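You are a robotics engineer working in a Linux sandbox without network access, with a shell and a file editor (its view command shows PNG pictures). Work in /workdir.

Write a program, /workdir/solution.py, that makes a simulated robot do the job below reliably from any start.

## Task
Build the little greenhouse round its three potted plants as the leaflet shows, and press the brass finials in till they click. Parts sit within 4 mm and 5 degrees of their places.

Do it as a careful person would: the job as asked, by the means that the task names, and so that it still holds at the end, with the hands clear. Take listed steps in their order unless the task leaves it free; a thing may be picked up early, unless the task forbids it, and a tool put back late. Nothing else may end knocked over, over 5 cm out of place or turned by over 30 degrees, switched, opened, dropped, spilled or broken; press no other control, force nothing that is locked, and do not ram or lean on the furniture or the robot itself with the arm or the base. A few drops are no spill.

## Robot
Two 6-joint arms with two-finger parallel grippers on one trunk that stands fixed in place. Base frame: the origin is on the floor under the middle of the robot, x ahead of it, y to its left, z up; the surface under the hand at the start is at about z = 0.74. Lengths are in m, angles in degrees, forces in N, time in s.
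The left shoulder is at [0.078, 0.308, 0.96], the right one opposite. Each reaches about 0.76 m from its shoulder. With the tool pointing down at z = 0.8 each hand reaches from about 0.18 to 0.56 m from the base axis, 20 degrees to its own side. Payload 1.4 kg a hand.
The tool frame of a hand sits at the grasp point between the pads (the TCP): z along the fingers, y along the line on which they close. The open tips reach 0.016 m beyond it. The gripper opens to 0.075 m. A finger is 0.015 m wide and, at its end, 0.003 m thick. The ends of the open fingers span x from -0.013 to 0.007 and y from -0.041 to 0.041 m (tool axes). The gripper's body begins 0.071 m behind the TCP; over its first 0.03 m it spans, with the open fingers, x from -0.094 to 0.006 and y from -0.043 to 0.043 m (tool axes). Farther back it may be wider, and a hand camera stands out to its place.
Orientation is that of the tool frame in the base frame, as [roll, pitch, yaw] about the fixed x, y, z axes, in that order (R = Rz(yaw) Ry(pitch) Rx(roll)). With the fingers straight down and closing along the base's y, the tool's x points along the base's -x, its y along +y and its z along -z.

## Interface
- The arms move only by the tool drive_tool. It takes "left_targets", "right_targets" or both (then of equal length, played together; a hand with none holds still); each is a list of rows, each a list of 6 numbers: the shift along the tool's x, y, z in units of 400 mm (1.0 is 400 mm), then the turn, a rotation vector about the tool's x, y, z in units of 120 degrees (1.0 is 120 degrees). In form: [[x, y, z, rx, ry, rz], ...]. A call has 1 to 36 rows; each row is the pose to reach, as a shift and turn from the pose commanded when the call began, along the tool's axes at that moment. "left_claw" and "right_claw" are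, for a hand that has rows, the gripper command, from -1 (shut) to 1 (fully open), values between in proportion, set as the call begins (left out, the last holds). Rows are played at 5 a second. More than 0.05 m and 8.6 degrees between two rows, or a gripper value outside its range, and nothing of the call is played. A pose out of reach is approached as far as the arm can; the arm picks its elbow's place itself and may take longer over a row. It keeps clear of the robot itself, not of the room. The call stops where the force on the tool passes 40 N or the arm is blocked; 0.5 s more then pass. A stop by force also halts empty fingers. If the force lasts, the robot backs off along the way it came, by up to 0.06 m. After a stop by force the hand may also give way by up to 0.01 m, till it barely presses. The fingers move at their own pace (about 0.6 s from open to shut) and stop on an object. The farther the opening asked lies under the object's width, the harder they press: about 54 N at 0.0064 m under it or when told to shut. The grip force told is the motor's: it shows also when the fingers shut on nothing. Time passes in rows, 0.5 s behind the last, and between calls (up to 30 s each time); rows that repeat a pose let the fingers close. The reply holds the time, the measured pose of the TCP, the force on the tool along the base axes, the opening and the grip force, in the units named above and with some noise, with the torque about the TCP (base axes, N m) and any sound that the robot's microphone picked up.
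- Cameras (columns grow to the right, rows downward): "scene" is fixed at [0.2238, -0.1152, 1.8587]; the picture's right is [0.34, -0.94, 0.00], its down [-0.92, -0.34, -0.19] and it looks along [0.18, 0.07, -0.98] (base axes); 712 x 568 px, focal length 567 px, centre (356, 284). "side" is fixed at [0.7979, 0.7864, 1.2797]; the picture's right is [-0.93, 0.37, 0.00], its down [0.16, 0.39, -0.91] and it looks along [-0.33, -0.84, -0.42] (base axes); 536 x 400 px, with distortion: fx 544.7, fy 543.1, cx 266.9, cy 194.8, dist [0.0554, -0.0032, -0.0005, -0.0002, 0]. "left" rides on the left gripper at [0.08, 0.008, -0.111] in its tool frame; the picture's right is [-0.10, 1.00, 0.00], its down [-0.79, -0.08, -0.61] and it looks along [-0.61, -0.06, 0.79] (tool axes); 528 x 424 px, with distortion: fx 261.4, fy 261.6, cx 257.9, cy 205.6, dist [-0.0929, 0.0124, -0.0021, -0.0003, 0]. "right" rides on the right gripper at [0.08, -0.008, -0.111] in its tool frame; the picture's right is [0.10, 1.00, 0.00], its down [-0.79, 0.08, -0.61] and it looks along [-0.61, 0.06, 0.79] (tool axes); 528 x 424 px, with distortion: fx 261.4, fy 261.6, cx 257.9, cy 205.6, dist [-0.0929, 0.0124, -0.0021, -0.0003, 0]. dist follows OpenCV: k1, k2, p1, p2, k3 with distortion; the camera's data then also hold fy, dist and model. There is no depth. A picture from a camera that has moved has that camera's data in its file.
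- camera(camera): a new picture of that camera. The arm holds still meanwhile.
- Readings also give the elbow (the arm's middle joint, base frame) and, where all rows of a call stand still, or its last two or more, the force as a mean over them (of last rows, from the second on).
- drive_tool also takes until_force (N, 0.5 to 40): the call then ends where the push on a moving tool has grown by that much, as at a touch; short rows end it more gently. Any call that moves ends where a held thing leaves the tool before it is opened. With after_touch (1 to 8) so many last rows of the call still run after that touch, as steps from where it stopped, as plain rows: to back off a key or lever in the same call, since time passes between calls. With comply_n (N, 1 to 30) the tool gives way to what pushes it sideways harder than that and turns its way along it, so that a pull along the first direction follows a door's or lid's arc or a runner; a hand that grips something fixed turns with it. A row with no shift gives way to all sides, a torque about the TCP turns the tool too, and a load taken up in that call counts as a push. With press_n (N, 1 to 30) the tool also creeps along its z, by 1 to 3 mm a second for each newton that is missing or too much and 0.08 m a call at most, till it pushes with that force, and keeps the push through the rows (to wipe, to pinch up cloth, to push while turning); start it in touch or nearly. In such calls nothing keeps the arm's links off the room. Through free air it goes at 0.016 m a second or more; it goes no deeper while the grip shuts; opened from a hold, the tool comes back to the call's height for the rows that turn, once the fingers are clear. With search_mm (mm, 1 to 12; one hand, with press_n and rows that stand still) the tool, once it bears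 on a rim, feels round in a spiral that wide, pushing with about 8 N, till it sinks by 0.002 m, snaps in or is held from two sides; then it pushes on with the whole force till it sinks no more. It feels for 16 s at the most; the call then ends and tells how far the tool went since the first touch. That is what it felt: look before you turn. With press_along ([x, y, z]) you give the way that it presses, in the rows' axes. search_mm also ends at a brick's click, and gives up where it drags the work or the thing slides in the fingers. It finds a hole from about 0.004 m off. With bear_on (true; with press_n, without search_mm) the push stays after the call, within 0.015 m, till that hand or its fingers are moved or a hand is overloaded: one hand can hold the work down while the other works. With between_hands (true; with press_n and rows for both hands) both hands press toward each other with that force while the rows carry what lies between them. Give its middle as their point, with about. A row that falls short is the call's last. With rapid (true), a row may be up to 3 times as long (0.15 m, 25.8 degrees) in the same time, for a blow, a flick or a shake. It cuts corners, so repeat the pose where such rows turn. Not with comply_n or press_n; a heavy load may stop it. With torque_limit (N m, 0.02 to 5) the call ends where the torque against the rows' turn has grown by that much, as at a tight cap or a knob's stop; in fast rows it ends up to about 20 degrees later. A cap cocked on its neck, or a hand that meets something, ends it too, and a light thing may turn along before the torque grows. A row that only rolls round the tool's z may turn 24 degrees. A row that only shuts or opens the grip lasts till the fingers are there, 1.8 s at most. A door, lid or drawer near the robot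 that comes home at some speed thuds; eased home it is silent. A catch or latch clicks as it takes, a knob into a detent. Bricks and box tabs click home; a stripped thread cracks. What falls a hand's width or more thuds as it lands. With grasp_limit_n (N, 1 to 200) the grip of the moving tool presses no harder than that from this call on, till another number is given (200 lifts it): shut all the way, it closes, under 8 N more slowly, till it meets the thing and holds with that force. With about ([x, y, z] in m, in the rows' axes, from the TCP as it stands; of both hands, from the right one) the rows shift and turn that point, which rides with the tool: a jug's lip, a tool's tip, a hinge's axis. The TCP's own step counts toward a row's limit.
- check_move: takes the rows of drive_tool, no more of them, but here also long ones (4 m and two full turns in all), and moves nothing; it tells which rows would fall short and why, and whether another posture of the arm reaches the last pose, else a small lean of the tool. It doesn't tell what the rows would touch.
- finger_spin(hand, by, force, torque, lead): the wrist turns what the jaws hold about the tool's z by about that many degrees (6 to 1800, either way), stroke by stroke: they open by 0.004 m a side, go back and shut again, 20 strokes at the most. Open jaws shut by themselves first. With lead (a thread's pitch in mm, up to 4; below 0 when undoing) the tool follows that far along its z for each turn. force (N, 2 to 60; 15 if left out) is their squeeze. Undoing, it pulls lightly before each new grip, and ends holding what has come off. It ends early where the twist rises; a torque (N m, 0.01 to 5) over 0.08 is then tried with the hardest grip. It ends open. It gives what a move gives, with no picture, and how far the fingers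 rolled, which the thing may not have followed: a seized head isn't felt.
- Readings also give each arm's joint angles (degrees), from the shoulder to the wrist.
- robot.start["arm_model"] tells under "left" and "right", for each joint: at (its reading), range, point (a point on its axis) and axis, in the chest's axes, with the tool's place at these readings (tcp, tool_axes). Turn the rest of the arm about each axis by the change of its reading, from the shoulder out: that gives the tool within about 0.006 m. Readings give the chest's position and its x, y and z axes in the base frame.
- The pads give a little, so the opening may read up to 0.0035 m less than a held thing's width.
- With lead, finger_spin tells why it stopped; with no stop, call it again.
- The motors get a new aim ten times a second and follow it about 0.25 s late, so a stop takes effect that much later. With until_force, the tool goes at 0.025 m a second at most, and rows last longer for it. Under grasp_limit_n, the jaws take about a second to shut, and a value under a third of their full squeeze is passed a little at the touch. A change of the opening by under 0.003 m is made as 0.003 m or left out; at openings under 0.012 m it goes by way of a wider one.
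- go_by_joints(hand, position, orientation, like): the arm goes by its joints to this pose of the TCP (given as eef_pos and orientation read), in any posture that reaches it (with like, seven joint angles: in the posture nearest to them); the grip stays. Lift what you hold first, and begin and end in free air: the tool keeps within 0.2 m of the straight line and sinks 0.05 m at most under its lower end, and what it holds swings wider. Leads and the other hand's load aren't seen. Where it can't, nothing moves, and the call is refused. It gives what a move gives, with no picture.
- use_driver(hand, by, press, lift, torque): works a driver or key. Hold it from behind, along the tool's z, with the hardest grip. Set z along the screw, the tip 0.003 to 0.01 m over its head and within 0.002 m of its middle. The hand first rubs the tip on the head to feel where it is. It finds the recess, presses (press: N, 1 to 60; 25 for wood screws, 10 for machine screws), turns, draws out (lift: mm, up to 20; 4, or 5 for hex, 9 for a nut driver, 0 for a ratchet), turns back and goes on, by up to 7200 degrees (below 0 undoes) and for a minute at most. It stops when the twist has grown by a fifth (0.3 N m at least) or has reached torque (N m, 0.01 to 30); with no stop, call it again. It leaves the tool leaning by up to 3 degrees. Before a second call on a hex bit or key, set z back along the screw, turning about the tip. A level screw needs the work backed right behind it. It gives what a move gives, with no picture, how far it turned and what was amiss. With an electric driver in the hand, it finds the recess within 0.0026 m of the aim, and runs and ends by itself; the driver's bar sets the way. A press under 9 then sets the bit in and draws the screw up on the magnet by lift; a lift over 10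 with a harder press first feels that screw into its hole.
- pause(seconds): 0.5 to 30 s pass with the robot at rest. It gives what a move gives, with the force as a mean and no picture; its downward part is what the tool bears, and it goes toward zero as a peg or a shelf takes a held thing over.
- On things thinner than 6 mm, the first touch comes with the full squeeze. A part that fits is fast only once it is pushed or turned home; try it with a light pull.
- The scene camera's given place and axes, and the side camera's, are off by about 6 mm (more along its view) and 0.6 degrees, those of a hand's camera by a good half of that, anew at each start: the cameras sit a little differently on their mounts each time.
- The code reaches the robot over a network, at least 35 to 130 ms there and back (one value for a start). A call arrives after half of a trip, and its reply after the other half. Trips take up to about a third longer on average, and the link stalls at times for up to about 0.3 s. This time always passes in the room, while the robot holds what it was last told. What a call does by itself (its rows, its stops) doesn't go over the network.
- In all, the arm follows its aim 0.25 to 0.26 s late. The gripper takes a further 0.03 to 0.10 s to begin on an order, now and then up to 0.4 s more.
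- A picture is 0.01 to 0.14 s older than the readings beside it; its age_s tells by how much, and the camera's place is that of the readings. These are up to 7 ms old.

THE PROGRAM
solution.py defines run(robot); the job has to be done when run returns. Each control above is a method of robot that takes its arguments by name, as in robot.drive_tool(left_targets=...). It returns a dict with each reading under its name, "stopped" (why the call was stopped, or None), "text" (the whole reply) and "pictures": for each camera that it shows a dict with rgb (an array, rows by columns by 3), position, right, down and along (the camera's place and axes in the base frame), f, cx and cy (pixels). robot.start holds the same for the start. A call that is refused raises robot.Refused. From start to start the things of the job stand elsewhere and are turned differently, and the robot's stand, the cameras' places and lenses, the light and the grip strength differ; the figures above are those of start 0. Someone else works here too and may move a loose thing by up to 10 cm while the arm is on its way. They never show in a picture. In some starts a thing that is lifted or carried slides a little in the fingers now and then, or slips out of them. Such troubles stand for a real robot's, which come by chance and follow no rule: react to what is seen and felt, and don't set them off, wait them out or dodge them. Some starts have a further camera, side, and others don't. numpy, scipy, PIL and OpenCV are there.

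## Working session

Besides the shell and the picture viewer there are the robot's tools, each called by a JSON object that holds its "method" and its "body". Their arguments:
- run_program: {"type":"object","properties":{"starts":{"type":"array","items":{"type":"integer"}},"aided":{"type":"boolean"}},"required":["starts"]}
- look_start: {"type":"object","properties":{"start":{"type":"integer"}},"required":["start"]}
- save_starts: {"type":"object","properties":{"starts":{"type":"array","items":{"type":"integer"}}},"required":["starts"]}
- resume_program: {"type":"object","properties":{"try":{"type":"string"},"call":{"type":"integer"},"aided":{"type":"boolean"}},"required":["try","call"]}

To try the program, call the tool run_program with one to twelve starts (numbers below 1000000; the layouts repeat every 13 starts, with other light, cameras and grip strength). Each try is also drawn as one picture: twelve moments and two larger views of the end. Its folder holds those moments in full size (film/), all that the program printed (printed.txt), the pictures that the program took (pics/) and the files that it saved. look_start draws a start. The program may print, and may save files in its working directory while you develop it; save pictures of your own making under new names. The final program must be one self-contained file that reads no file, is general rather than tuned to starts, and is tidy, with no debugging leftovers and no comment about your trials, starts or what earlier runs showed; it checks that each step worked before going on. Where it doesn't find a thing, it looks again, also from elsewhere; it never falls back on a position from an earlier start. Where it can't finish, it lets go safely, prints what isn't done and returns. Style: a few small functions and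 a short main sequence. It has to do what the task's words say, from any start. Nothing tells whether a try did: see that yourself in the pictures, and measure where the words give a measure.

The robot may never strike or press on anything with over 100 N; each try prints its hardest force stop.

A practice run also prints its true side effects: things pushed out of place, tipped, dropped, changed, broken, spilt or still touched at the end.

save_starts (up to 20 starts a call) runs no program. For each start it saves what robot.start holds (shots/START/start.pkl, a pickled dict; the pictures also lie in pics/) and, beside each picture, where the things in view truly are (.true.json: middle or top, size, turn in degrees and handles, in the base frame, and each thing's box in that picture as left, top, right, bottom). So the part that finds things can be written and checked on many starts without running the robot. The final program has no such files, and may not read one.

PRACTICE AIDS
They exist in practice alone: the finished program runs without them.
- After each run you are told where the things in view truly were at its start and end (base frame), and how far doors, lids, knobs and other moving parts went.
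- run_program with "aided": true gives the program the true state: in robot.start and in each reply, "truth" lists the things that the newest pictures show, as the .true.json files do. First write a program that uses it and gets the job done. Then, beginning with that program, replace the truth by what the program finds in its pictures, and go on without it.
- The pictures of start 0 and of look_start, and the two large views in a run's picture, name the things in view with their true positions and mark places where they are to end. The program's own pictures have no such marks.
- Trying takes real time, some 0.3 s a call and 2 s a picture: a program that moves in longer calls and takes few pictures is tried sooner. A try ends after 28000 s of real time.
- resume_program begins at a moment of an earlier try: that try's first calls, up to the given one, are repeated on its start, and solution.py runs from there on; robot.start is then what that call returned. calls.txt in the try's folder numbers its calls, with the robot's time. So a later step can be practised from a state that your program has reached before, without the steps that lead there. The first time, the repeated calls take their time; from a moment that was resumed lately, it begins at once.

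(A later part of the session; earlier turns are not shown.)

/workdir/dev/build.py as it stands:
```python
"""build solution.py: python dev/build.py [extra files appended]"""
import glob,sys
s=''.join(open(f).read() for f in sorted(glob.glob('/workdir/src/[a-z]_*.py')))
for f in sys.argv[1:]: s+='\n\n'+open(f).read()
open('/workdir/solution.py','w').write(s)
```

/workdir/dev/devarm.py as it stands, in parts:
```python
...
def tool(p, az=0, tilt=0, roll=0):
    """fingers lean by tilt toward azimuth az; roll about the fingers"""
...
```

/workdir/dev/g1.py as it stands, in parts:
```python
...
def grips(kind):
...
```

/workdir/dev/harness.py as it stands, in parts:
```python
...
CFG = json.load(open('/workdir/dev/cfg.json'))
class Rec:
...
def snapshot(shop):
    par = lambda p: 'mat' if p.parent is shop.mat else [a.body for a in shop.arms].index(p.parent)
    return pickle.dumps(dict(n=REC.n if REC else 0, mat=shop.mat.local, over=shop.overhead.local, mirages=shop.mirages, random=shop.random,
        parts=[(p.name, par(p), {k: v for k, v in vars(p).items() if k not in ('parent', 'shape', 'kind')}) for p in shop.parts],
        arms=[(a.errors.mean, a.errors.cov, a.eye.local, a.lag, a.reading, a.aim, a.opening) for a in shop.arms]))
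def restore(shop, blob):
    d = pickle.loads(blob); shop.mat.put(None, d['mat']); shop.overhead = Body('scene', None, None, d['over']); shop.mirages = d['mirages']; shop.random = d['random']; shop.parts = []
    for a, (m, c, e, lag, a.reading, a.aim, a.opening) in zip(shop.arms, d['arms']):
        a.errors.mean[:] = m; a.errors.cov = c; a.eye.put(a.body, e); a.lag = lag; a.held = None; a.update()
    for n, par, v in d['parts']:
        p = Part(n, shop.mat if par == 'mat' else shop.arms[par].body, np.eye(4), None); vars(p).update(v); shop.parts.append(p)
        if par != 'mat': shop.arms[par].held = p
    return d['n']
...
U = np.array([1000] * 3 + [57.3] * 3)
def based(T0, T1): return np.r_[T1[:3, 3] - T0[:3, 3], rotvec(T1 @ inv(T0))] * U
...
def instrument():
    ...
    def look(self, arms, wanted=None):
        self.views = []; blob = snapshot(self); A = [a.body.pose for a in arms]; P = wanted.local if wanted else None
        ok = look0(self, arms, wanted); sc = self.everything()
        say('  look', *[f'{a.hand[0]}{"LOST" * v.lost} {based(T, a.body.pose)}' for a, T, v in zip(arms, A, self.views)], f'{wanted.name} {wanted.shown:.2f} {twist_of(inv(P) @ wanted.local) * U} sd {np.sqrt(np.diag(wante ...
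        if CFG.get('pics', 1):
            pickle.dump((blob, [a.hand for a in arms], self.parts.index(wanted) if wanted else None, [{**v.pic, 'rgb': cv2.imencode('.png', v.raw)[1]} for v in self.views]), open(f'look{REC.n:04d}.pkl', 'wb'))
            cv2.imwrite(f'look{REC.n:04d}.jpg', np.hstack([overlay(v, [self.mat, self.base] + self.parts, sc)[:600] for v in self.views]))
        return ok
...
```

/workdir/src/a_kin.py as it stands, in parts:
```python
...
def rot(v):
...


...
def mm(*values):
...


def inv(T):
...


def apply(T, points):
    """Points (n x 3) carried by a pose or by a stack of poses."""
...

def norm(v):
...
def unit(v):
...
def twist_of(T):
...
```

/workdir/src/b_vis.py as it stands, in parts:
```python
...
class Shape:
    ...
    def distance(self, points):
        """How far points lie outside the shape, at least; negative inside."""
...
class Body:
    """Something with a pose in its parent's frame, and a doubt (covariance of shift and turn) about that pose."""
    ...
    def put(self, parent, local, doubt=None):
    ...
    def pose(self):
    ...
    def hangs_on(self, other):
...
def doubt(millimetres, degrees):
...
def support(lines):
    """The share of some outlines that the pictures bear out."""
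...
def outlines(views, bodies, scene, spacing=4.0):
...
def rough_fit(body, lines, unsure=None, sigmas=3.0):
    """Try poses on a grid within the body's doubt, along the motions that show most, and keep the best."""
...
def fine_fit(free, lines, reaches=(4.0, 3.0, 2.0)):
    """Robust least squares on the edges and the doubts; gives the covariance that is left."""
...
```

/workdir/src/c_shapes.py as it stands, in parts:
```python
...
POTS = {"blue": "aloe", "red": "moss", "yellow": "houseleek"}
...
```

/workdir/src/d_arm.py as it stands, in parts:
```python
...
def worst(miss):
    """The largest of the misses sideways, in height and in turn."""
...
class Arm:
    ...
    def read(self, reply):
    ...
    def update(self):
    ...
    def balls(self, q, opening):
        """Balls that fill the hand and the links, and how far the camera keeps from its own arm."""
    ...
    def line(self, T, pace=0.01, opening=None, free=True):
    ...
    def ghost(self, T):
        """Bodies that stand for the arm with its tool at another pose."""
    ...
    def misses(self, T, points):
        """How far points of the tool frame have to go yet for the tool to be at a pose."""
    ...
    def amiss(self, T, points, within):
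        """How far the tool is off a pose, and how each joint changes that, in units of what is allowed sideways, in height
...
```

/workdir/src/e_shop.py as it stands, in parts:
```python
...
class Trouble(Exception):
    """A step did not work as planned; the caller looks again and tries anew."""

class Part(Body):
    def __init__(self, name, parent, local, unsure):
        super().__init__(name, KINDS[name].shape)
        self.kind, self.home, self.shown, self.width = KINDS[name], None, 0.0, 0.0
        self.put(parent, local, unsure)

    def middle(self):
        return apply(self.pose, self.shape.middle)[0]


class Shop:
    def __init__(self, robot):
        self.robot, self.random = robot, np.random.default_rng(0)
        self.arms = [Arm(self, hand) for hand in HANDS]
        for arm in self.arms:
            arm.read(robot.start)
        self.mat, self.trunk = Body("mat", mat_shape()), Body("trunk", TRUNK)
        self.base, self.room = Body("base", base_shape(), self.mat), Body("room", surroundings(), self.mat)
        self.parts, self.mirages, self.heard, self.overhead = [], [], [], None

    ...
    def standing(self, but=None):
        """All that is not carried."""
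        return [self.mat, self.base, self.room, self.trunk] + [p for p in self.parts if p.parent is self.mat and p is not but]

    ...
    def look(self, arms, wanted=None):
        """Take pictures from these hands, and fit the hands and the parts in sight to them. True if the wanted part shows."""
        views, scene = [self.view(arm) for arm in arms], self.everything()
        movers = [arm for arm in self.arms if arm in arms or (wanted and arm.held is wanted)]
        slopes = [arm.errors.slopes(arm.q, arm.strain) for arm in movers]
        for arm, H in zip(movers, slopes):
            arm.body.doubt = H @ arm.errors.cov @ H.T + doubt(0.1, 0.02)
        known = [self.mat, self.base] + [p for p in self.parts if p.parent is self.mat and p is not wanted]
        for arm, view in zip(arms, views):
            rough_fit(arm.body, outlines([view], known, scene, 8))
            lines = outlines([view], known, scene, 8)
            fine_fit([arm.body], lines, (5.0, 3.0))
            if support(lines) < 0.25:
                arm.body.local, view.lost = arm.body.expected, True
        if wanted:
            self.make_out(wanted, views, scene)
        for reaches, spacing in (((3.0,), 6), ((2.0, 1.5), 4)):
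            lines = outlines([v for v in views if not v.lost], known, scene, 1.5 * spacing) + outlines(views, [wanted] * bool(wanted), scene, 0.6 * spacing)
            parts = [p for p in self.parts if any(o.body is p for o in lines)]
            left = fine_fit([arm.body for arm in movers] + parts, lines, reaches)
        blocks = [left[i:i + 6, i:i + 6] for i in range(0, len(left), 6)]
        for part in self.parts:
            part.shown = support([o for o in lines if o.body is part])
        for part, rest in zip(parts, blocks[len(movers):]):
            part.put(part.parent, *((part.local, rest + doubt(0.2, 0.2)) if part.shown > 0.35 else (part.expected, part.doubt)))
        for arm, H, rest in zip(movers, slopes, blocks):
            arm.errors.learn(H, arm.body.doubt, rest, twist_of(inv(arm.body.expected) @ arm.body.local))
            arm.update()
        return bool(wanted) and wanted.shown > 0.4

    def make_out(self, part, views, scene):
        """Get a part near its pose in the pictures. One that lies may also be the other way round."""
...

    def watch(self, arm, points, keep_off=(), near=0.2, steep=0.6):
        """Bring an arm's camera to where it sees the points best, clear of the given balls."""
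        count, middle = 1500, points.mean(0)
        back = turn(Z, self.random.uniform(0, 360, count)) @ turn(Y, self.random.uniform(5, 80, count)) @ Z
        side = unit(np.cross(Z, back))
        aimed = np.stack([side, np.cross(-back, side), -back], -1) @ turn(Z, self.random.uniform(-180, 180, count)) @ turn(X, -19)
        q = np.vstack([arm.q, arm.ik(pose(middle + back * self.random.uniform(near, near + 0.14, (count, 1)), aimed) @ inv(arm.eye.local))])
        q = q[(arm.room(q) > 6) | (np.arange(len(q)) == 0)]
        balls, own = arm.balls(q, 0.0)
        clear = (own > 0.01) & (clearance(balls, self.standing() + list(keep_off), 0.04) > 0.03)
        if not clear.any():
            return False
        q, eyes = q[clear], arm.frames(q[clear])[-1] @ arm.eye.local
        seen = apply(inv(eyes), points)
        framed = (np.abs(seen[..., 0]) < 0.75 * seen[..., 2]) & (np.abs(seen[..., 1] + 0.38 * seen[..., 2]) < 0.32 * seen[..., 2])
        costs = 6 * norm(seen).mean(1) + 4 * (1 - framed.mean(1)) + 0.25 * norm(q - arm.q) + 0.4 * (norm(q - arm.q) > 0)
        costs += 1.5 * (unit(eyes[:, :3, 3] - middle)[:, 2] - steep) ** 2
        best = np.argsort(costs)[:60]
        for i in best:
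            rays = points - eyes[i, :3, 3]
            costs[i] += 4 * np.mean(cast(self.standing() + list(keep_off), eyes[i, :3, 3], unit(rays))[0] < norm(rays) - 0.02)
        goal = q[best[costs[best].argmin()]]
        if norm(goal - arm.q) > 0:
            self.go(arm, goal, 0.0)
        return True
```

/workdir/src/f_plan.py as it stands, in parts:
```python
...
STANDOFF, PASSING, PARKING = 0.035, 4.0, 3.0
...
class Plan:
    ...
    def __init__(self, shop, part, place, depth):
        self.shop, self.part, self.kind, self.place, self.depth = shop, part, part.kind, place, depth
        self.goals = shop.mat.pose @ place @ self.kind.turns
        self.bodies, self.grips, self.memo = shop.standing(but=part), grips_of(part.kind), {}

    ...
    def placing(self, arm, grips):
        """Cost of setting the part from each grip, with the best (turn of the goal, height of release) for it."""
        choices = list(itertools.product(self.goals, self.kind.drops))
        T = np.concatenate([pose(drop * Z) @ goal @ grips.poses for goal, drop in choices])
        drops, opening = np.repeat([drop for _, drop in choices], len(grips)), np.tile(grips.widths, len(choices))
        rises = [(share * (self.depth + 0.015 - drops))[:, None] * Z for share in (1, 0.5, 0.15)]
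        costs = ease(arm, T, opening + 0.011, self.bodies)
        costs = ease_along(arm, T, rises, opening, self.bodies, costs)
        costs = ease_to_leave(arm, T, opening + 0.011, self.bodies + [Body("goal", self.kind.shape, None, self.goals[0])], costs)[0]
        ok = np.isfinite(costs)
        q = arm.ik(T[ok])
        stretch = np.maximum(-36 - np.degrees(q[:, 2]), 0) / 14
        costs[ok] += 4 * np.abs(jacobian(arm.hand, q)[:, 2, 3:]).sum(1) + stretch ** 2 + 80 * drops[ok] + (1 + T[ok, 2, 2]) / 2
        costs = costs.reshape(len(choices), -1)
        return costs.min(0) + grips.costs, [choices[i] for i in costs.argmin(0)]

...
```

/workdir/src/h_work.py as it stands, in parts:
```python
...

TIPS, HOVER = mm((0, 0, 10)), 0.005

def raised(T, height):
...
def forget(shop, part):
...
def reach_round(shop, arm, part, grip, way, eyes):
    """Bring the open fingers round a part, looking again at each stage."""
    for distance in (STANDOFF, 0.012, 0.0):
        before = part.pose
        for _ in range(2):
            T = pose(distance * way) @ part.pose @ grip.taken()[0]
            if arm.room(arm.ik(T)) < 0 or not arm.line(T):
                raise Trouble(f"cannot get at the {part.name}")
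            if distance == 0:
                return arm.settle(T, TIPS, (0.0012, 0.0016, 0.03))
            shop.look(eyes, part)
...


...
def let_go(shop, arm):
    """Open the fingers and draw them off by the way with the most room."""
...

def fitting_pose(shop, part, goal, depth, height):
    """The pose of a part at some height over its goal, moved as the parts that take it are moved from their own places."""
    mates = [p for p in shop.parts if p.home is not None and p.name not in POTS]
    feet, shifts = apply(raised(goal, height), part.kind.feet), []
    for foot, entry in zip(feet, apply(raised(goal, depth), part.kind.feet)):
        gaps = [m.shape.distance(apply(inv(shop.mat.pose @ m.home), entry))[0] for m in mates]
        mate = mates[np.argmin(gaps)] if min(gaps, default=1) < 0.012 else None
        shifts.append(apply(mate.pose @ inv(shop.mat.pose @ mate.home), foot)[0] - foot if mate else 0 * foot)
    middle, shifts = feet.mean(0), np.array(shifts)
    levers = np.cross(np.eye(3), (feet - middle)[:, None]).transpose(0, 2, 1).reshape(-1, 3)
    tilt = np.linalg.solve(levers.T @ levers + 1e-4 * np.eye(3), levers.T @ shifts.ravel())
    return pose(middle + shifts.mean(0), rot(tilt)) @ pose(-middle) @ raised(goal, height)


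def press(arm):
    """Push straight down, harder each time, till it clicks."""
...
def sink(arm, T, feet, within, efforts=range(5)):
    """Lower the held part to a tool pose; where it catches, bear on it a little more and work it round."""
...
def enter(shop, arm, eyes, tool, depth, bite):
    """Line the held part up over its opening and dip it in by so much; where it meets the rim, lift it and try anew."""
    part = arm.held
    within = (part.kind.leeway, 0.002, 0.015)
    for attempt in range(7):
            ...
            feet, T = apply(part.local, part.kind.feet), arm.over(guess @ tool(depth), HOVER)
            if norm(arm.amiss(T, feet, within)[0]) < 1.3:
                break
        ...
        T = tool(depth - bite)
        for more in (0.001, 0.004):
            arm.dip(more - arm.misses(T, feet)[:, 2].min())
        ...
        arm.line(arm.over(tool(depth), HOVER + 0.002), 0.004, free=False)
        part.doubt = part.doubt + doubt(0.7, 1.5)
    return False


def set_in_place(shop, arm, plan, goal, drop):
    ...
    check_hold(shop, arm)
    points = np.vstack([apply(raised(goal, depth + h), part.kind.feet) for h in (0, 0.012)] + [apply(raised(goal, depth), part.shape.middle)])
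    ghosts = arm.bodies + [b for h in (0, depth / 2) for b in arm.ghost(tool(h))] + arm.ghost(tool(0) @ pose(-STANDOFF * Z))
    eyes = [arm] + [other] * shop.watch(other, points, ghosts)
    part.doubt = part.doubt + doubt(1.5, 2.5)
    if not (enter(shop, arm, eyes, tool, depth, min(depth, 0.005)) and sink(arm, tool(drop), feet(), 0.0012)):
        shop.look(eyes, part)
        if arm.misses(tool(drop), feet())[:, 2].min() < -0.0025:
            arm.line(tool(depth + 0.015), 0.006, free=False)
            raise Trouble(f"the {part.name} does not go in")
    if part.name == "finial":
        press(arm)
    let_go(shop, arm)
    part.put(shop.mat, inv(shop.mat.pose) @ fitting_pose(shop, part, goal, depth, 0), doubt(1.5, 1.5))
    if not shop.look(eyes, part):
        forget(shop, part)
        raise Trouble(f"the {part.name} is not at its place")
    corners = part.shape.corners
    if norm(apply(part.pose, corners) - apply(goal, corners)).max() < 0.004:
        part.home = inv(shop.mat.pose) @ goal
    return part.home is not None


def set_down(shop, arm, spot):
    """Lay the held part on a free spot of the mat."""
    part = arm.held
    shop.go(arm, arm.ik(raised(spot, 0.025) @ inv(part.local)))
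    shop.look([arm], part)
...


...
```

```bash
cd /workdir && python - <<'EOF'
def sub(p,*pairs):
    s=open(p).read()
    for a,b in zip(pairs[::2],pairs[1::2]):
        assert a in s,(p,a)
        s=s.replace(a,b)
    open(p,'w').write(s)
open('dev/sub.py','w').write('''def sub(p,*pairs):
    s=open(p).read()
    for a,b in zip(pairs[::2],pairs[1::2]):
        assert a in s,(p,a)
        s=s.replace(a,b)
    open(p,'w').write(s)
def between(p,a,b,new):
    s=open(p).read(); i=s.index(a); j=s.index(b,i) if b else len(s)
    open(p,'w').write(s[:i]+new+s[j:])
''')
exec(open('dev/sub.py').read())
p='src/e_shop.py'
sub(p,'''        self.parts, self.mirages''','''        self.base.doubt = sliding(0.5)
        self.parts, self.mirages''',
"if p.parent is self.mat and p is not but]","if p.hangs_on(self.mat) and p is not but]",
'''class Part(Body):''','''def sliding(millimetres):
    """The doubt about the base when it may have slid so far on the mat."""
    return doubt((millimetres, millimetres, 0.02), (0.01, 0.01, 0.5 * millimetres))


class Part(Body):''',
"def watch(self, arm, points, keep_off=(), near=0.2, steep=0.6):","def watch(self, arm, points, keep_off=(), near=0.2, steep=0.6, along=0 * Z):",
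'''"""Bring an arm's camera to where it sees the points best, clear of the given balls."""''','''"""Bring an arm's camera to where it sees the points best, clear of the given bodies, looking along a line if it can."""''',
"costs += 1.5 * (unit(eyes[:, :3, 3] - middle)[:, 2] - steep) ** 2","costs += 1.5 * (unit(eyes[:, :3, 3] - middle)[:, 2] - steep) ** 2 + 3 * np.maximum(0.65 * norm(along) - np.abs(unit(eyes[:, :3, 3] - middle) @ along), 0)")
between(p,"        known = [self.mat, self.base]","        blocks =",'''        loose, built = ([root] + [p for p in self.parts if p.parent is root and p is not wanted] for root in (self.mat, self.base))
        shaken = self.base.doubt[0, 0] > 0.001 ** 2
        for arm, view in zip(arms, views):
            rough_fit(arm.body, outlines([view], loose + built * (not shaken), scene, 8))
        if shaken:
            rough_fit(self.base, outlines(views, built, scene, 6))
        for arm, view in zip(arms, views):
            lines = outlines([view], loose + built, scene, 8)
            fine_fit([arm.body] + [self.base] * bool(shaken), lines, (5.0, 3.0))
            if support(lines) < 0.25:
                arm.body.local, view.lost = arm.body.expected, True
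        if wanted:
            self.make_out(wanted, views, scene)
        for reaches, spacing in (((3.0,), 6), ((2.0, 1.5), 4)):
            lines = outlines([v for v in views if not v.lost], loose + built, scene, 1.5 * spacing)
            lines += outlines(views, [wanted] * bool(wanted), scene, 0.6 * spacing)
            parts = [p for p in self.parts if any(o.body is p for o in lines)]
            left = fine_fit([arm.body for arm in movers] + parts + [self.base], lines, reaches)
        self.base.put(self.mat, self.base.local, left[-6:, -6:] + sliding(0.1))
''')
sub('src/f_plan.py',"self.goals = shop.mat.pose @ place @ self.kind.turns","self.goals = place @ self.kind.turns",
"pose(drop * Z) @ goal @ grips.poses","pose(drop * Z) @ self.shop.base.pose @ goal @ grips.poses",
'Body("goal", self.kind.shape, None, self.goals[0])','Body("goal", self.kind.shape, self.shop.base, self.place)')
p='src/h_work.py'
between(p,"def fitting_pose","    middle, shifts",'''def fitting_pose(shop, part, goal, depth, height):
    """The pose of a part at some height over its goal on the base, moved as the parts that take it are moved from their places."""
    mates = [p for p in shop.parts if p.home is not None and p.name not in POTS]
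    feet, shifts = apply(raised(goal, height), part.kind.feet), []
    for foot, entry in zip(feet, apply(raised(goal, depth), part.kind.feet)):
        gaps = [m.shape.distance(apply(inv(m.home), entry))[0] for m in mates]
        mate = mates[np.argmin(gaps)] if min(gaps, default=1) < 0.012 else None
        shifts.append(apply(mate.local @ inv(mate.home), foot)[0] - foot if mate else 0 * foot)
''')
sub(p,"    return pose(middle + shifts.mean(0), rot(tilt))","    return shop.base.pose @ pose(middle + shifts.mean(0), rot(tilt))",
"within = (part.kind.leeway, 0.002, 0.015)","within = (part.kind.leeway, 0.003, 0.022)",
"if norm(arm.amiss(T, feet, within)[0]) < 1.3:","if worst(arm.amiss(T, feet, within)[0]) < 1.3:",
"for more in (0.001, 0.004):","for more in (0, 0.002, 0.004):",
"        part.doubt = part.doubt + doubt(0.7, 1.5)\n","        part.doubt, shop.base.doubt = part.doubt + doubt(0.7, 1.5), shop.base.doubt + sliding(1.5)\n",
"HOVER = mm((0, 0, 10)), 0.005","HOVER = mm((0, 0, 10)), 0.007",
"(0.0012, 0.0016, 0.03)","(0.0012, 0.0018, 0.035)")
between(p,"    points = np.vstack([apply(raised(goal, depth + h)","def set_down",'''    points = np.vstack([apply(raised(goal, depth + h), part.kind.feet) for h in (0, 0.012)] + [apply(raised(goal, depth), part.shape.middle)])
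    ghosts = arm.bodies + [b for h in (0, depth / 2) for b in arm.ghost(tool(h))] + arm.ghost(tool(0) @ pose(-STANDOFF * Z))
    eyes = [arm] + [other] * shop.watch(other, apply(shop.base.pose, points), ghosts, along=arm.body.pose[:3, 1])
    part.doubt = part.doubt + doubt(1.5, 2.5)
    if not (enter(shop, arm, eyes, tool, depth, min(depth, 0.005)) and sink(arm, tool(drop), feet(), 0.0012)):
        part.doubt, shop.base.doubt = part.doubt + doubt(1.5, 2.5), shop.base.doubt + sliding(3)
        shop.look(eyes, part)
        if arm.misses(tool(drop), feet())[:, 2].min() < -0.0025:
            arm.line(tool(depth + 0.015), 0.006, free=False)
            shop.base.doubt = shop.base.doubt + sliding(3)
            raise Trouble(f"the {part.name} does not go in")
    if part.name == "finial":
        press(arm)
    let_go(shop, arm)
    part.put(shop.base, inv(shop.base.pose) @ fitting_pose(shop, part, goal, depth, 0), doubt(1.5, 1.5))
    shop.base.doubt = shop.base.doubt + sliding(1.5)
    if not shop.look(eyes, part):
        forget(shop, part)
        raise Trouble(f"the {part.name} is not at its place")
    corners = part.shape.corners
    if norm(apply(part.local, corners) - apply(goal, corners)).max() < 0.004:
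        part.home = goal
    return part.home is not None


''')
sub('dev/harness.py',"par = lambda p: 'mat' if p.parent is shop.mat else","par = lambda p: 'mat' if p.parent is shop.mat else 'base' if p.parent is shop.base else",
"mat=shop.mat.local,","mat=shop.mat.local, base=(shop.base.local, shop.base.doubt), strains=[a.strain for a in shop.arms],",
"""        p = Part(n, shop.mat if par == 'mat' else shop.arms[par].body, np.eye(4), None); vars(p).update(v); shop.parts.append(p)
        if par != 'mat': shop.arms[par].held = p""","""        if v['home'] is not None: par = 'base'
        p = Part(n, getattr(shop, par) if par in ('mat', 'base') else shop.arms[par].body, np.eye(4), None); vars(p).update(v); shop.parts.append(p)
        if par not in ('mat', 'base'): shop.arms[par].held = p
    if 'base' in d:
        shop.base.put(shop.mat, *d['base'])
        for a, a.strain in zip(shop.arms, d['strains']): a.update()""",
"P = wanted.local if wanted else None","P = wanted.local if wanted else None; B = self.base.local",
"if wanted else '')\n        if CFG","if wanted else '', *(['BASE', twist_of(self.base.local)[[0, 1, 5]] * U[[0, 1, 5]]] if norm(based(B, self.base.local)) > 0.5 else []))\n        if CFG")
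EOF
echo '{"resume":"/workdir/runs/010_start1/step04_206.pkl","until":11}' > dev/cfg.json; python dev/build.py dev/harness.py
```

```text
(no output)
```

{"method": "resume_program", "body": {"try": "010_start1", "call": 206}}

```text
start 1: the program ran to its end; ended at 936 s after 326 calls; force stops 0; side effects: none; picture: runs/018_start1/film.png
truly, at the start (base frame, m): small aloe pot middle [0.343, -0.107, 0.778], turned -30.0 degrees; small moss pot middle [0.261, 0.081, 0.778], turned -154.0 degrees; small houseleek pot middle [0.302, -0.008, 0.778], turned 85.0 degrees; corner post middle [0.56, 0.35, 0.816], turned -90.0 degrees; corner post middle [0.5, 0.35, 0.816], turned -90.0 degrees; corner post middle [0.44, 0.35, 0.816], turned -90.0 degrees; corner post middle [0.38, 0.35, 0.816], turned -90.0 degrees; wide pane middle [0.57, 0.21, 0.798], turned -90.0 degrees; narrow pane middle [0.466, 0.21, 0.798], turned -90.0 degrees; wide pane middle [0.518, 0.21, 0.798], turned -90.0 degrees; narrow pane middle [0.414, 0.21, 0.798], turned -90.0 degrees; eaves frame middle [0.525, -0.27, 0.755], turned -90.0 degrees; ridge bar middle [0.347, -0.375, 0.758], turned 0.0 degrees; gable middle [0.355, 0.21, 0.776], turned -90.0 degrees; roof pane middle [0.395, -0.24, 0.758], turned -90.0 degrees; gable middle [0.295, 0.21, 0.776], turned -90.0 degrees
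truly, at the end (base frame, m): small aloe pot middle [0.437, 0.027, 0.804], turned -40.0 degrees; small moss pot middle [0.467, -0.017, 0.793], turned -67.0 degrees; small houseleek pot middle [0.468, -0.065, 0.793], turned 90.0 degrees; corner post middle [0.412, 0.063, 0.82], turned -179.0 degrees; corner post middle [0.505, 0.063, 0.82], turned 1.0 degrees; corner post middle [0.414, -0.098, 0.82], turned 89.0 degrees; corner post middle [0.506, -0.097, 0.82], turned -179.0 degrees; wide pane middle [0.413, -0.017, 0.819], turned -89.0 degrees; narrow pane middle [0.462, -0.166, 0.767], turned 1.0 degrees; wide pane middle [0.505, -0.016, 0.819], turned -89.0 degrees; narrow pane middle [0.461, -0.098, 0.819], turned 1.0 degrees; eaves frame middle [0.525, -0.27, 0.755], turned -90.0 degrees; ridge bar middle [0.347, -0.375, 0.758], turned 0.0 degrees; gable middle [0.355, 0.21, 0.776], turned -90.0 degrees; roof pane middle [0.395, -0.24, 0.758], turned -90.0 degrees; gable middle [0.295, 0.21, 0.776], turned -90.0 degrees
.8 0.6 1.1 1.3]
[499]   look r [ 0.  -0.1  0.  -0.  -0.  -0. ] narrow 0.19 [0. 0. 0. 0. 0. 0.] sd [1.3 0.8 0.8 0.6 1.1 1.3]
Trying again: the narrow is not where it was seen.
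[499] take ('narrow', 'left', 'at', array([-45.8, 225.3,   0.1]), 'tilt', np.float64(45.0), 'skew', np.int64(0), array([ 0. ,  5.7, 93.7]))
[501]   look l [ 0.8  1.6 -0.5 -0.1 -0.   0.2] narrow 0.75 [ 0.1  0.  -0.   0.  -0.1  0.2] sd [0.3 0.7 0.5 0.5 0.3 0.3]
[503]   look l [ 0.1  0.4 -0.2 -0.   0.   0. ] narrow 0.69 [-0.1 -0.  -0.1 -0.1  0.1  0.1] sd [0.3 0.7 0.5 0.5 0.2 0.3]
[505]   look l [ 0.2  0.3  0.  -0.  -0.   0. ] narrow 0.70 [-0.1 -0.  -0.1 -0.1  0.  -0. ] sd [0.3 0.7 0.5 0.5 0.2 0.3]
[506]   settle True 0 [-0.6 -0.7  0.1] [-0.1  0.1 -0.1] n 0.7 bend 94
[508] set_in_place ('left', 'opening', 2.0, 'tilt', np.float64(45.0), 'drop', np.float64(0.0))
[513]   look l [-0.9 -0.6 -1.   0.2  0.1 -0.2] r [ 0.7 -0.6  0.5  0.2 -0.1 -0.1] narrow 0.71 [ 0.  -0.8 -0.7 -0.3  0.   0.1] sd [0.3 0.7 0.6 0.4 0.2 0.3]
[517]   settle True 4 [-0.6  0.3 -2.5] [-0.5 -0.6 -0.3] n 0.8 bend 18
[519]   look l [-0.6 -0.6 -0.9  0.1  0.1 -0.1] r [ 0.   0.  -0.3 -0.  -0.   0. ] narrow 0.68 [-0.1 -0.1 -0.1  0.   0.   0. ] sd [0.2 0.5 0.4 0.4 0.2 0.3]
[520]   dip 13.7 [  0.2   0.2 -11.8] F [ 0.3 -2.5  1.1]
[524]   sink True 4 [[-2.0, 1.2, -0.9], [-2.0, 1.2, -0.4]] F [-0.2 -2.   3.3]
[529]   look l [-0.7  0.  -1.2  0.2  0.1 -0.1] r [-0.1  0.2  0.1  0.   0.   0. ] narrow 0.77 [-0.5 -0.6 -0.7  0.3 -0.2 -0. ] sd [0.8 0.9 0.8 0.6 0.6 0.8]
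[529] DONE narrow [ 0.6 -0.9 -0.2  0.2  0.5  0.5]
[529] === 10 narrow t=923 real=537
Trying again: no grip on the narrow leads to its place.
Trying again: no grip on the narrow leads to its place.
Trying again: no grip on the narrow leads to its place.
Trying again: no grip on the narrow leads to its place.
Trying again: no grip on the narrow leads to its place.
Trying again: no grip on the narrow leads to its place.
Trying again: no grip on the narrow leads to its place.
Trying again: no grip on the narrow leads to its place.
Trying again: no grip on the narrow leads to its place.
Trying again: no grip on the narrow leads to its place.
Trying again: no grip on the narrow leads to its place.
Trying again: no grip on the narrow leads to its place.
Trying again: no grip on the narrow leads to its place.
Trying again: no grip on the narrow leads to its place.
Trying again: no grip on the narrow leads to its place.
Trying again: no grip on the narrow leads to its place.
[532] FAILED
```

```bash
cd /workdir && cat > dev/pl.sh <<'EOF'
#!/bin/bash
# compact log: pl.sh RUN FROM TO
awk -v a=$2 -v b=$3 '{ if (match($0,/^\[[0-9]+\]/)) n=substr($0,2,RLENGTH-2)+0; if (n>=a && n<=b) print }' /workdir/runs/$1*/printed.txt | sed -E 's/np\.(float64|int64)\(([^)]*)\)/\2/g; s/array//g; s/ +/ /g; s/\[ /[/g; s/ \]/]/g; s/-0\. /0 /g; s/0\. /0 /g; s/-?0\.\]/0]/g; s/ sd \[.*\]( BASE|$)/\1/; s/(look [lr]) \[([^ ]+ [^ ]+ [^ ]+) [^]]*\]/\1 [\2]/; s/\] ([lr]) \[([^ ]+ [^ ]+ [^ ]+) [^]]*\]/] \1 [\2]/' | cut -c1-200
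EOF
chmod +x dev/pl.sh; dev/pl.sh 018 0 500 | grep -v "look [lr] \[[^]]*\] [a-z]* 0\.[6-9]"
```

```text
[206] === 4 post t=0 real=0
[206] take ('post', 'left', 'at', ([-20.3, 365. , 1.5]), 'tilt', 23.0, 'skew', 0, ([0 , -1.1, 94.8]))
[213] settle True 0 [0.8 -0.2 0.5] [-0.1 0.1 0] n 0.5 bend 85
[215] set_in_place ('left', 'opening', 17.2, 'tilt', 23.0, 'drop', 0.0)
[220] look l [1.4 1.2 0.2] r [0 0.3 1.7] post 0.82 [0.2 0.3 -0.6 -0.7 -0.1 0.2]
[226] settle True 6 [-0.5 0.2 -2.1] [-0.6 -0.4 0.7] n 0.8 bend 32
[228] look l [0.2 0.5 0] r [-0.2 0.1 -0.1] post 0.82 [0 -0.1 -0.1 0 0 0.1]
[237] settle True 9 [-0.1 -0.8 0.3] [-0.7 -0.7 0.2] n 1.0 bend 32
[238] dip 11.7 [-0.4 0 -1.8] F [-0.9 0.9 1.3]
[239] dip 12.0 [-0.3 0.4 -2.4] F [-1. 0.9 0.2]
[240] dip 11.6 [-0.2 0.2 -2.] F [-0.7 0.8 0.5]
[241] sink True 1 [[-0.4, -0.2, 2.9]] F [-2.9 2.6 -0.5]
[243] sink True 2 [[0.8, 1.2, -0.3]] F [-1. 1.3 1.4]
[248] look l [1.2 1.3 1.8] r [0.2 -0.2 0] post 0.79 [0.1 0.1 0.2 0.1 -0.2 0.1]
[248] DONE post [-0.1 -0.1 0.2 -0.1 0.2 0.1]
[248] === 5 post t=385 real=51
[248] take ('post', 'left', 'at', ([39.9, 364.9, 1.7]), 'tilt', 15.0, 'skew', 0, ([0 , 0.8, 94.9]))
[256] settle True 1 [-0.2 0 0.6] [0 -0.4 -0.8] n 0.4 bend 59
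[258] set_in_place ('left', 'opening', 17.2, 'tilt', 15.0, 'drop', 0.0)
[262] look l [0.3 -0.4 0.6] r [-0.6 0.7 -0.4] post 0.82 [0.3 -0.5 0.3 0.2 -0.1 -0.2]
[269] settle True 7 [0.2 -0.3 -0.8] [-0.5 -0.9 0.2] n 0.9 bend 34
[271] look l [-0.8 -0.2 -0.1] r [0 0.1 0] post 0.82 [0 0 0 0 0 0]
[272] settle True 1 [-0.4 0.6 -0.9] [-0.4 -0.7 0.3] n 0.7 bend 34
[273] dip 13.0 [-1.9 1.2 -12.7] F [-5.5 4.2 -0.7]
[274] sink True 1 [[0.1, 0.6, -0.4]] F [5.6 -4. 0.3]
[279] look l [0.2 0.3 0.2] r [0 0.1 0.2] post 0.83 [-0.2 0.1 0 0.1 0 0.1]
[279] DONE post [-0.1 -0.2 0 0 0.1 0.1]
[279] === 6 post t=431 real=86
[279] take ('post', 'left', 'at', ([100 , 365. , 1.6]), 'tilt', 15.0, 'skew', 0, ([-0.8, 0 , 94.9]))
[292] settle True 4 [0.2 0.1 0.9] [-0.1 0.2 0.4] n 0.5 bend 43
[294] set_in_place ('left', 'opening', 17.2, 'tilt', 15.0, 'drop', 0.0)
[298] look l [1.2 1.2 0.7] r [-2.5 1.1 -0.8] post 0.77 [0.3 0.9 -0.4 0.5 -0.2 0.9]
[300] settle True 2 [-0.4 -0.2 -0.5] [-0.3 -0.2 0.9] n 0.8 bend 68
[301] dip 12.6 [-1.4 0.6 -12.1] F [-1.7 1.7 0]
[304] sink True 3 [[-0.7, 0.1, -0.7]] F [-4.6 2.1 1.7]
[309] look l [-0.1 0.3 -0.3] r [-0.6 0.1 -0.2] post 0.80 [-0.2 -0.2 0.4 -0.1 0.1 -0.3]
[309] DONE post [-0.2 0.2 0.4 0.1 0.1 -0.3]
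[309] === 7 wide t=484 real=125
[309] take ('wide', 'left', 'at', ([57.8, 225. , 0.1]), 'tilt', 52.0, 'skew', 0, ([0 , 6.3, 92.9]))
[313] look l [-0.1 -0.3 -0.7] wide 0.52 [-0.5 0.4 0.6 0.1 -1. 1.3]
[315] look l [-0.3 0.2 -0.1] wide 0.39 [0.5 0.1 0 -0.1 0.6 -0.4]
[317] look l [0.5 0.4 0.1] wide 0.52 [-0.4 0.2 -0.1 -0.1 -0.7 0.5]
[322] settle True 4 [0.4 0.3 0.3] [0.1 -0.7 -0.8] n 0.5 bend 57
[324] set_in_place ('left', 'opening', 2.1, 'tilt', 53.0, 'drop', 0.0)
[328] look l [2. 2.7 -0.3] r [-1.3 0.4 -0.5] wide 0.48 [0 0 -0.5 0.1 -0.1 -0.1]
[341] settle True 13 [-0.1 0.1 2.5] [-0.3 -0.7 0.3] n 0.8 bend 35
[343] look l [0 0.8 -1.4] r [0 -0.1 0] wide 0.56 [0 0.1 0 0 0 0]
[345] settle True 2 [0.3 -0.2 -1.6] [-0.8 0 0.2] n 0.8 bend 35
[346] dip 14.2 [0.3 0.1 -10.5] F [-1.7 0.8 0.4]
[347] dip 6.4 [-0.1 -0.1 -0.7] F [-0.4 0.4 1.2]
[348] dip 7.8 [0.2 -0.1 -2.2] F [-0.7 0.1 -0.2]
[351] sink True 3 [[-1.3, 1.5, -1.1], [-1.0, 1.5, 0.1]] F [-2.2 1.4 1.2]
[356] look l [0.4 1.1 -1.2] r [0.1 0 0.1] wide 0.86 [0.2 0.1 -0.5 0.2 -0.1 0.7]
[356] DONE wide [0.3 0.1 -0.2 0.2 -0.1 0.7]
[356] === 8 wide t=554 real=176
[356] take ('wide', 'left', 'at', ([109.9, 225. , 0.1]), 'tilt', 30.0, 'skew', -4, ([0 , 4. , 94.9]))
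[358] look l [1. 4.8 1.2] wide 0.56 [-0.4 0 -0.1 0 0.4 0]
[363] settle True 0 [0.5 0.8 -0.3] [0.1 -0.1 -0.1] n 0.8 bend 38
[366] set_in_place ('left', 'opening', 1.8, 'tilt', 30.0, 'drop', 0.0)
[371] look l [0.5 1.2 -0.1] r [-1.1 1.4 -1.6] wide 0.44 [0.8 0.5 -1.1 -3.9 0.2 -0.1]
[374] settle True 3 [0.1 -0.5 1.9] [0.4 0.4 0] n 0.7 bend 39
[376] look l [0.5 0 -1.] r [-0.3 0.3 -0.6] wide 0.45 [0 0.1 -0.1 0.1 0 0]
[378] settle True 2 [0.2 -0.7 2.2] [0.3 0.3 -0.1] n 0.7 bend 39
[379] dip 10.8 [0.3 -0.3 -6.5] F [-1.9 0.7 0.5]
[380] dip 5.7 [0 -0.1 -4.1] F [-1.9 1.6 -0.9]
[385] sink False 5 [[-5.9, -2.3, -14.7], [-3.4, -2.3, -12.8]] F [1.3 1.1 9.]
[387] look l [1.2 1.8 0.8] r [-0.5 0.5 -0.2] wide 0.45 [-2.4 -5.7 -1.1 1.9 1.1 -1.1]
Trying again: the wide does not go in.
[388] set_in_place ('left', 'opening', 1.8, 'tilt', 28.0, 'drop', 0.0)
[391] look l [0.4 0.3 -1.2] r [-0.2 0.1 0] wide 0.50 [2. -1.3 -0.1 -4.4 -0.9 1.3]
[399] settle True 8 [0.3 -0.1 0.9] [0.6 0.8 0] n 0.8 bend 36
[401] look l [0.4 0.2 0.1] r [-0.2 0.2 -0.2] wide 0.54 [0.1 -0.7 -0.2 -0.2 -0.1 0]
[402] dip 12.7 [0.8 -0.6 -15.5] F [-4. 2.5 -2.5]
[407] sink False 5 [[-4.8, 0.5, -13.3], [-3.6, 0.5, -10.1]] F [-0.4 1.7 5.7]
[409] look l [0.4 0.6 1.3] r [-0.1 0.1 -0.2] wide 0.46 [-3.2 -1.8 -0.7 1.9 1.7 -0.8]
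Trying again: the wide does not go in.
[410] set_in_place ('left', 'opening', 1.8, 'tilt', 25.0, 'drop', 0.0)
[414] look l [0 -0.5 0.2] r [-1.6 0.6 0] wide 0.57 [2.8 -1.5 -2.7 -1.2 -1.4 1.1]
[416] settle True 2 [-0.1 -0.3 -0.3] [0.3 0 0.1] n 0.6 bend 34
[418] look l [0.1 0.7 -0.9] r [-0.1 0.1 0.1] wide 0.46 [0 -0.1 -0.4 -0.2 -0.1 -0.1]
[419] settle True 1 [0.6 -0.4 1.] [0.3 -0.1 0.1] n 0.9 bend 34
[420] dip 12.3 [0.2 -0.4 -7.1] F [-1. -0.1 -0.2]
[421] dip 6.3 [0.2 0 -2.9] F [-2. 1.7 -0.5]
[426] sink False 5 [[-3.5, 2.7, -9.8], [-3.0, 2.8, -6.7]] F [-0.5 -0.3 4.9]
[428] look l [-0.4 0.2 0.7] r [0 0 0] wide 0.43 [-1.9 1.2 0.1 1.2 1.1 -0.4]
Trying again: the wide does not go in.
[429] set_in_place ('left', 'opening', 1.8, 'tilt', 25.0, 'drop', 0.0)
[432] look l [0.4 0.9 -0.3] r [-0.2 -0.1 -0.1] wide 0.58 [1.9 -0.7 -3.4 -0.9 -1.3 0.1]
[434] settle True 2 [-0.1 0.2 0.9] [0 0.1 -0.1] n 0.5 bend 32
[436] look l [0 -0.2 -0.4] r [-0.1 0.1 0] wide 0.47 [0.1 -0.1 -0.3 0 -0.1 0]
[441] settle True 5 [-0.6 0.5 -0.7] [-0.3 0.8 0] n 1.0 bend 32
[442] dip 13.2 [0.6 -0.6 -11.4] F [-3.2 1.8 -1.]
[447] sink False 5 [[-3.3, 2.3, -6.1], [-2.6, 2.4, -3.5]] F [1.9 -2.7 6.4]
[449] look l [-0.5 0.1 0.4] r [-0.1 0 0.1] wide 0.66 [-1.8 1.1 -5.4 1. 0.8 -0.1]
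[454] look l [0.4 0.5 -0.6] r [-0.1 0 0.1] wide 0.61 [0.3 -0.6 -0.5 -0.1 -0.1 -0.3]
[454] DONE wide [0.4 -0.7 0.1 -0.1 -0.1 -0.1]
[454] === 9 narrow t=769 real=406
[454] take ('narrow', 'left', 'at', ([6.1, 225.2, 0]), 'tilt', 45.0, 'skew', 0, ([0 , 5.7, 93.7]))
[463] settle True 2 [0.8 0.6 0.2] [0 -0.5 -0.1] n 0.8 bend 78
[465] set_in_place ('left', 'opening', 2.0, 'tilt', 45.0, 'drop', 0.0)
[470] look l [-1.5 -0.9 -0.6] r [-0.2 -0.2 0.3] narrow 0.76 [0.1 -0.1 0.1 -0.2 -0.3 0]
[478] settle True 8 [0.2 -0.6 -0.4] [-0.6 -0.6 -0.2] n 0.9 bend 17
[480] look l [-0.4 -0.5 -1.3] r [0.1 -0.2 -0.3] narrow 0.78 [-0.1 0 0 0 0 -0.1]
[481] dip 11.2 [-0.5 0.8 -7.4] F [-1. 1.8 1.]
[482] dip 6.2 [-0.8 1. -4.3] F [0.7 -1.4 1.7]
[483] REPLY stopped in row 17 (left hand): the arm was blocked; the commanded pose is now the measured one []
[488] sink False 6 [[-5.3, 6.9, -2.9], [-5.3, 6.9, -1.4]] F [1.5 -4. 1.1]
[490] look l [-2.9 -2.7 -2.] r [-0.3 0.5 -0.4] narrow 0.79 [0.1 4.9 0.8 2.9 0.2 0.5]
[495] look l [1.4 2.4 -0.3] r [-0.2 0 0.2] narrow 0.59 [-2.2 -2.9 -1.9 0.5 -1.7 -0.3]
[495] take ('narrow', 'right', 'at', ([3.1, -82.4, 19.6]), 'tilt', 14.0, 'skew', 0, ([0 , 2.1, 95.7]))
[498] look r [-1.4 1.3 0.4] narrow 0.31 [0 0 0 0 0 0]
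[499] look r [0 -0.1 0] narrow 0.19 [0 0 0 0 0 0]
Trying again: the narrow is not where it was seen.
[499] take ('narrow', 'left', 'at', ([-45.8, 225.3, 0.1]), 'tilt', 45.0, 'skew', 0, ([0 , 5.7, 93.7]))
```

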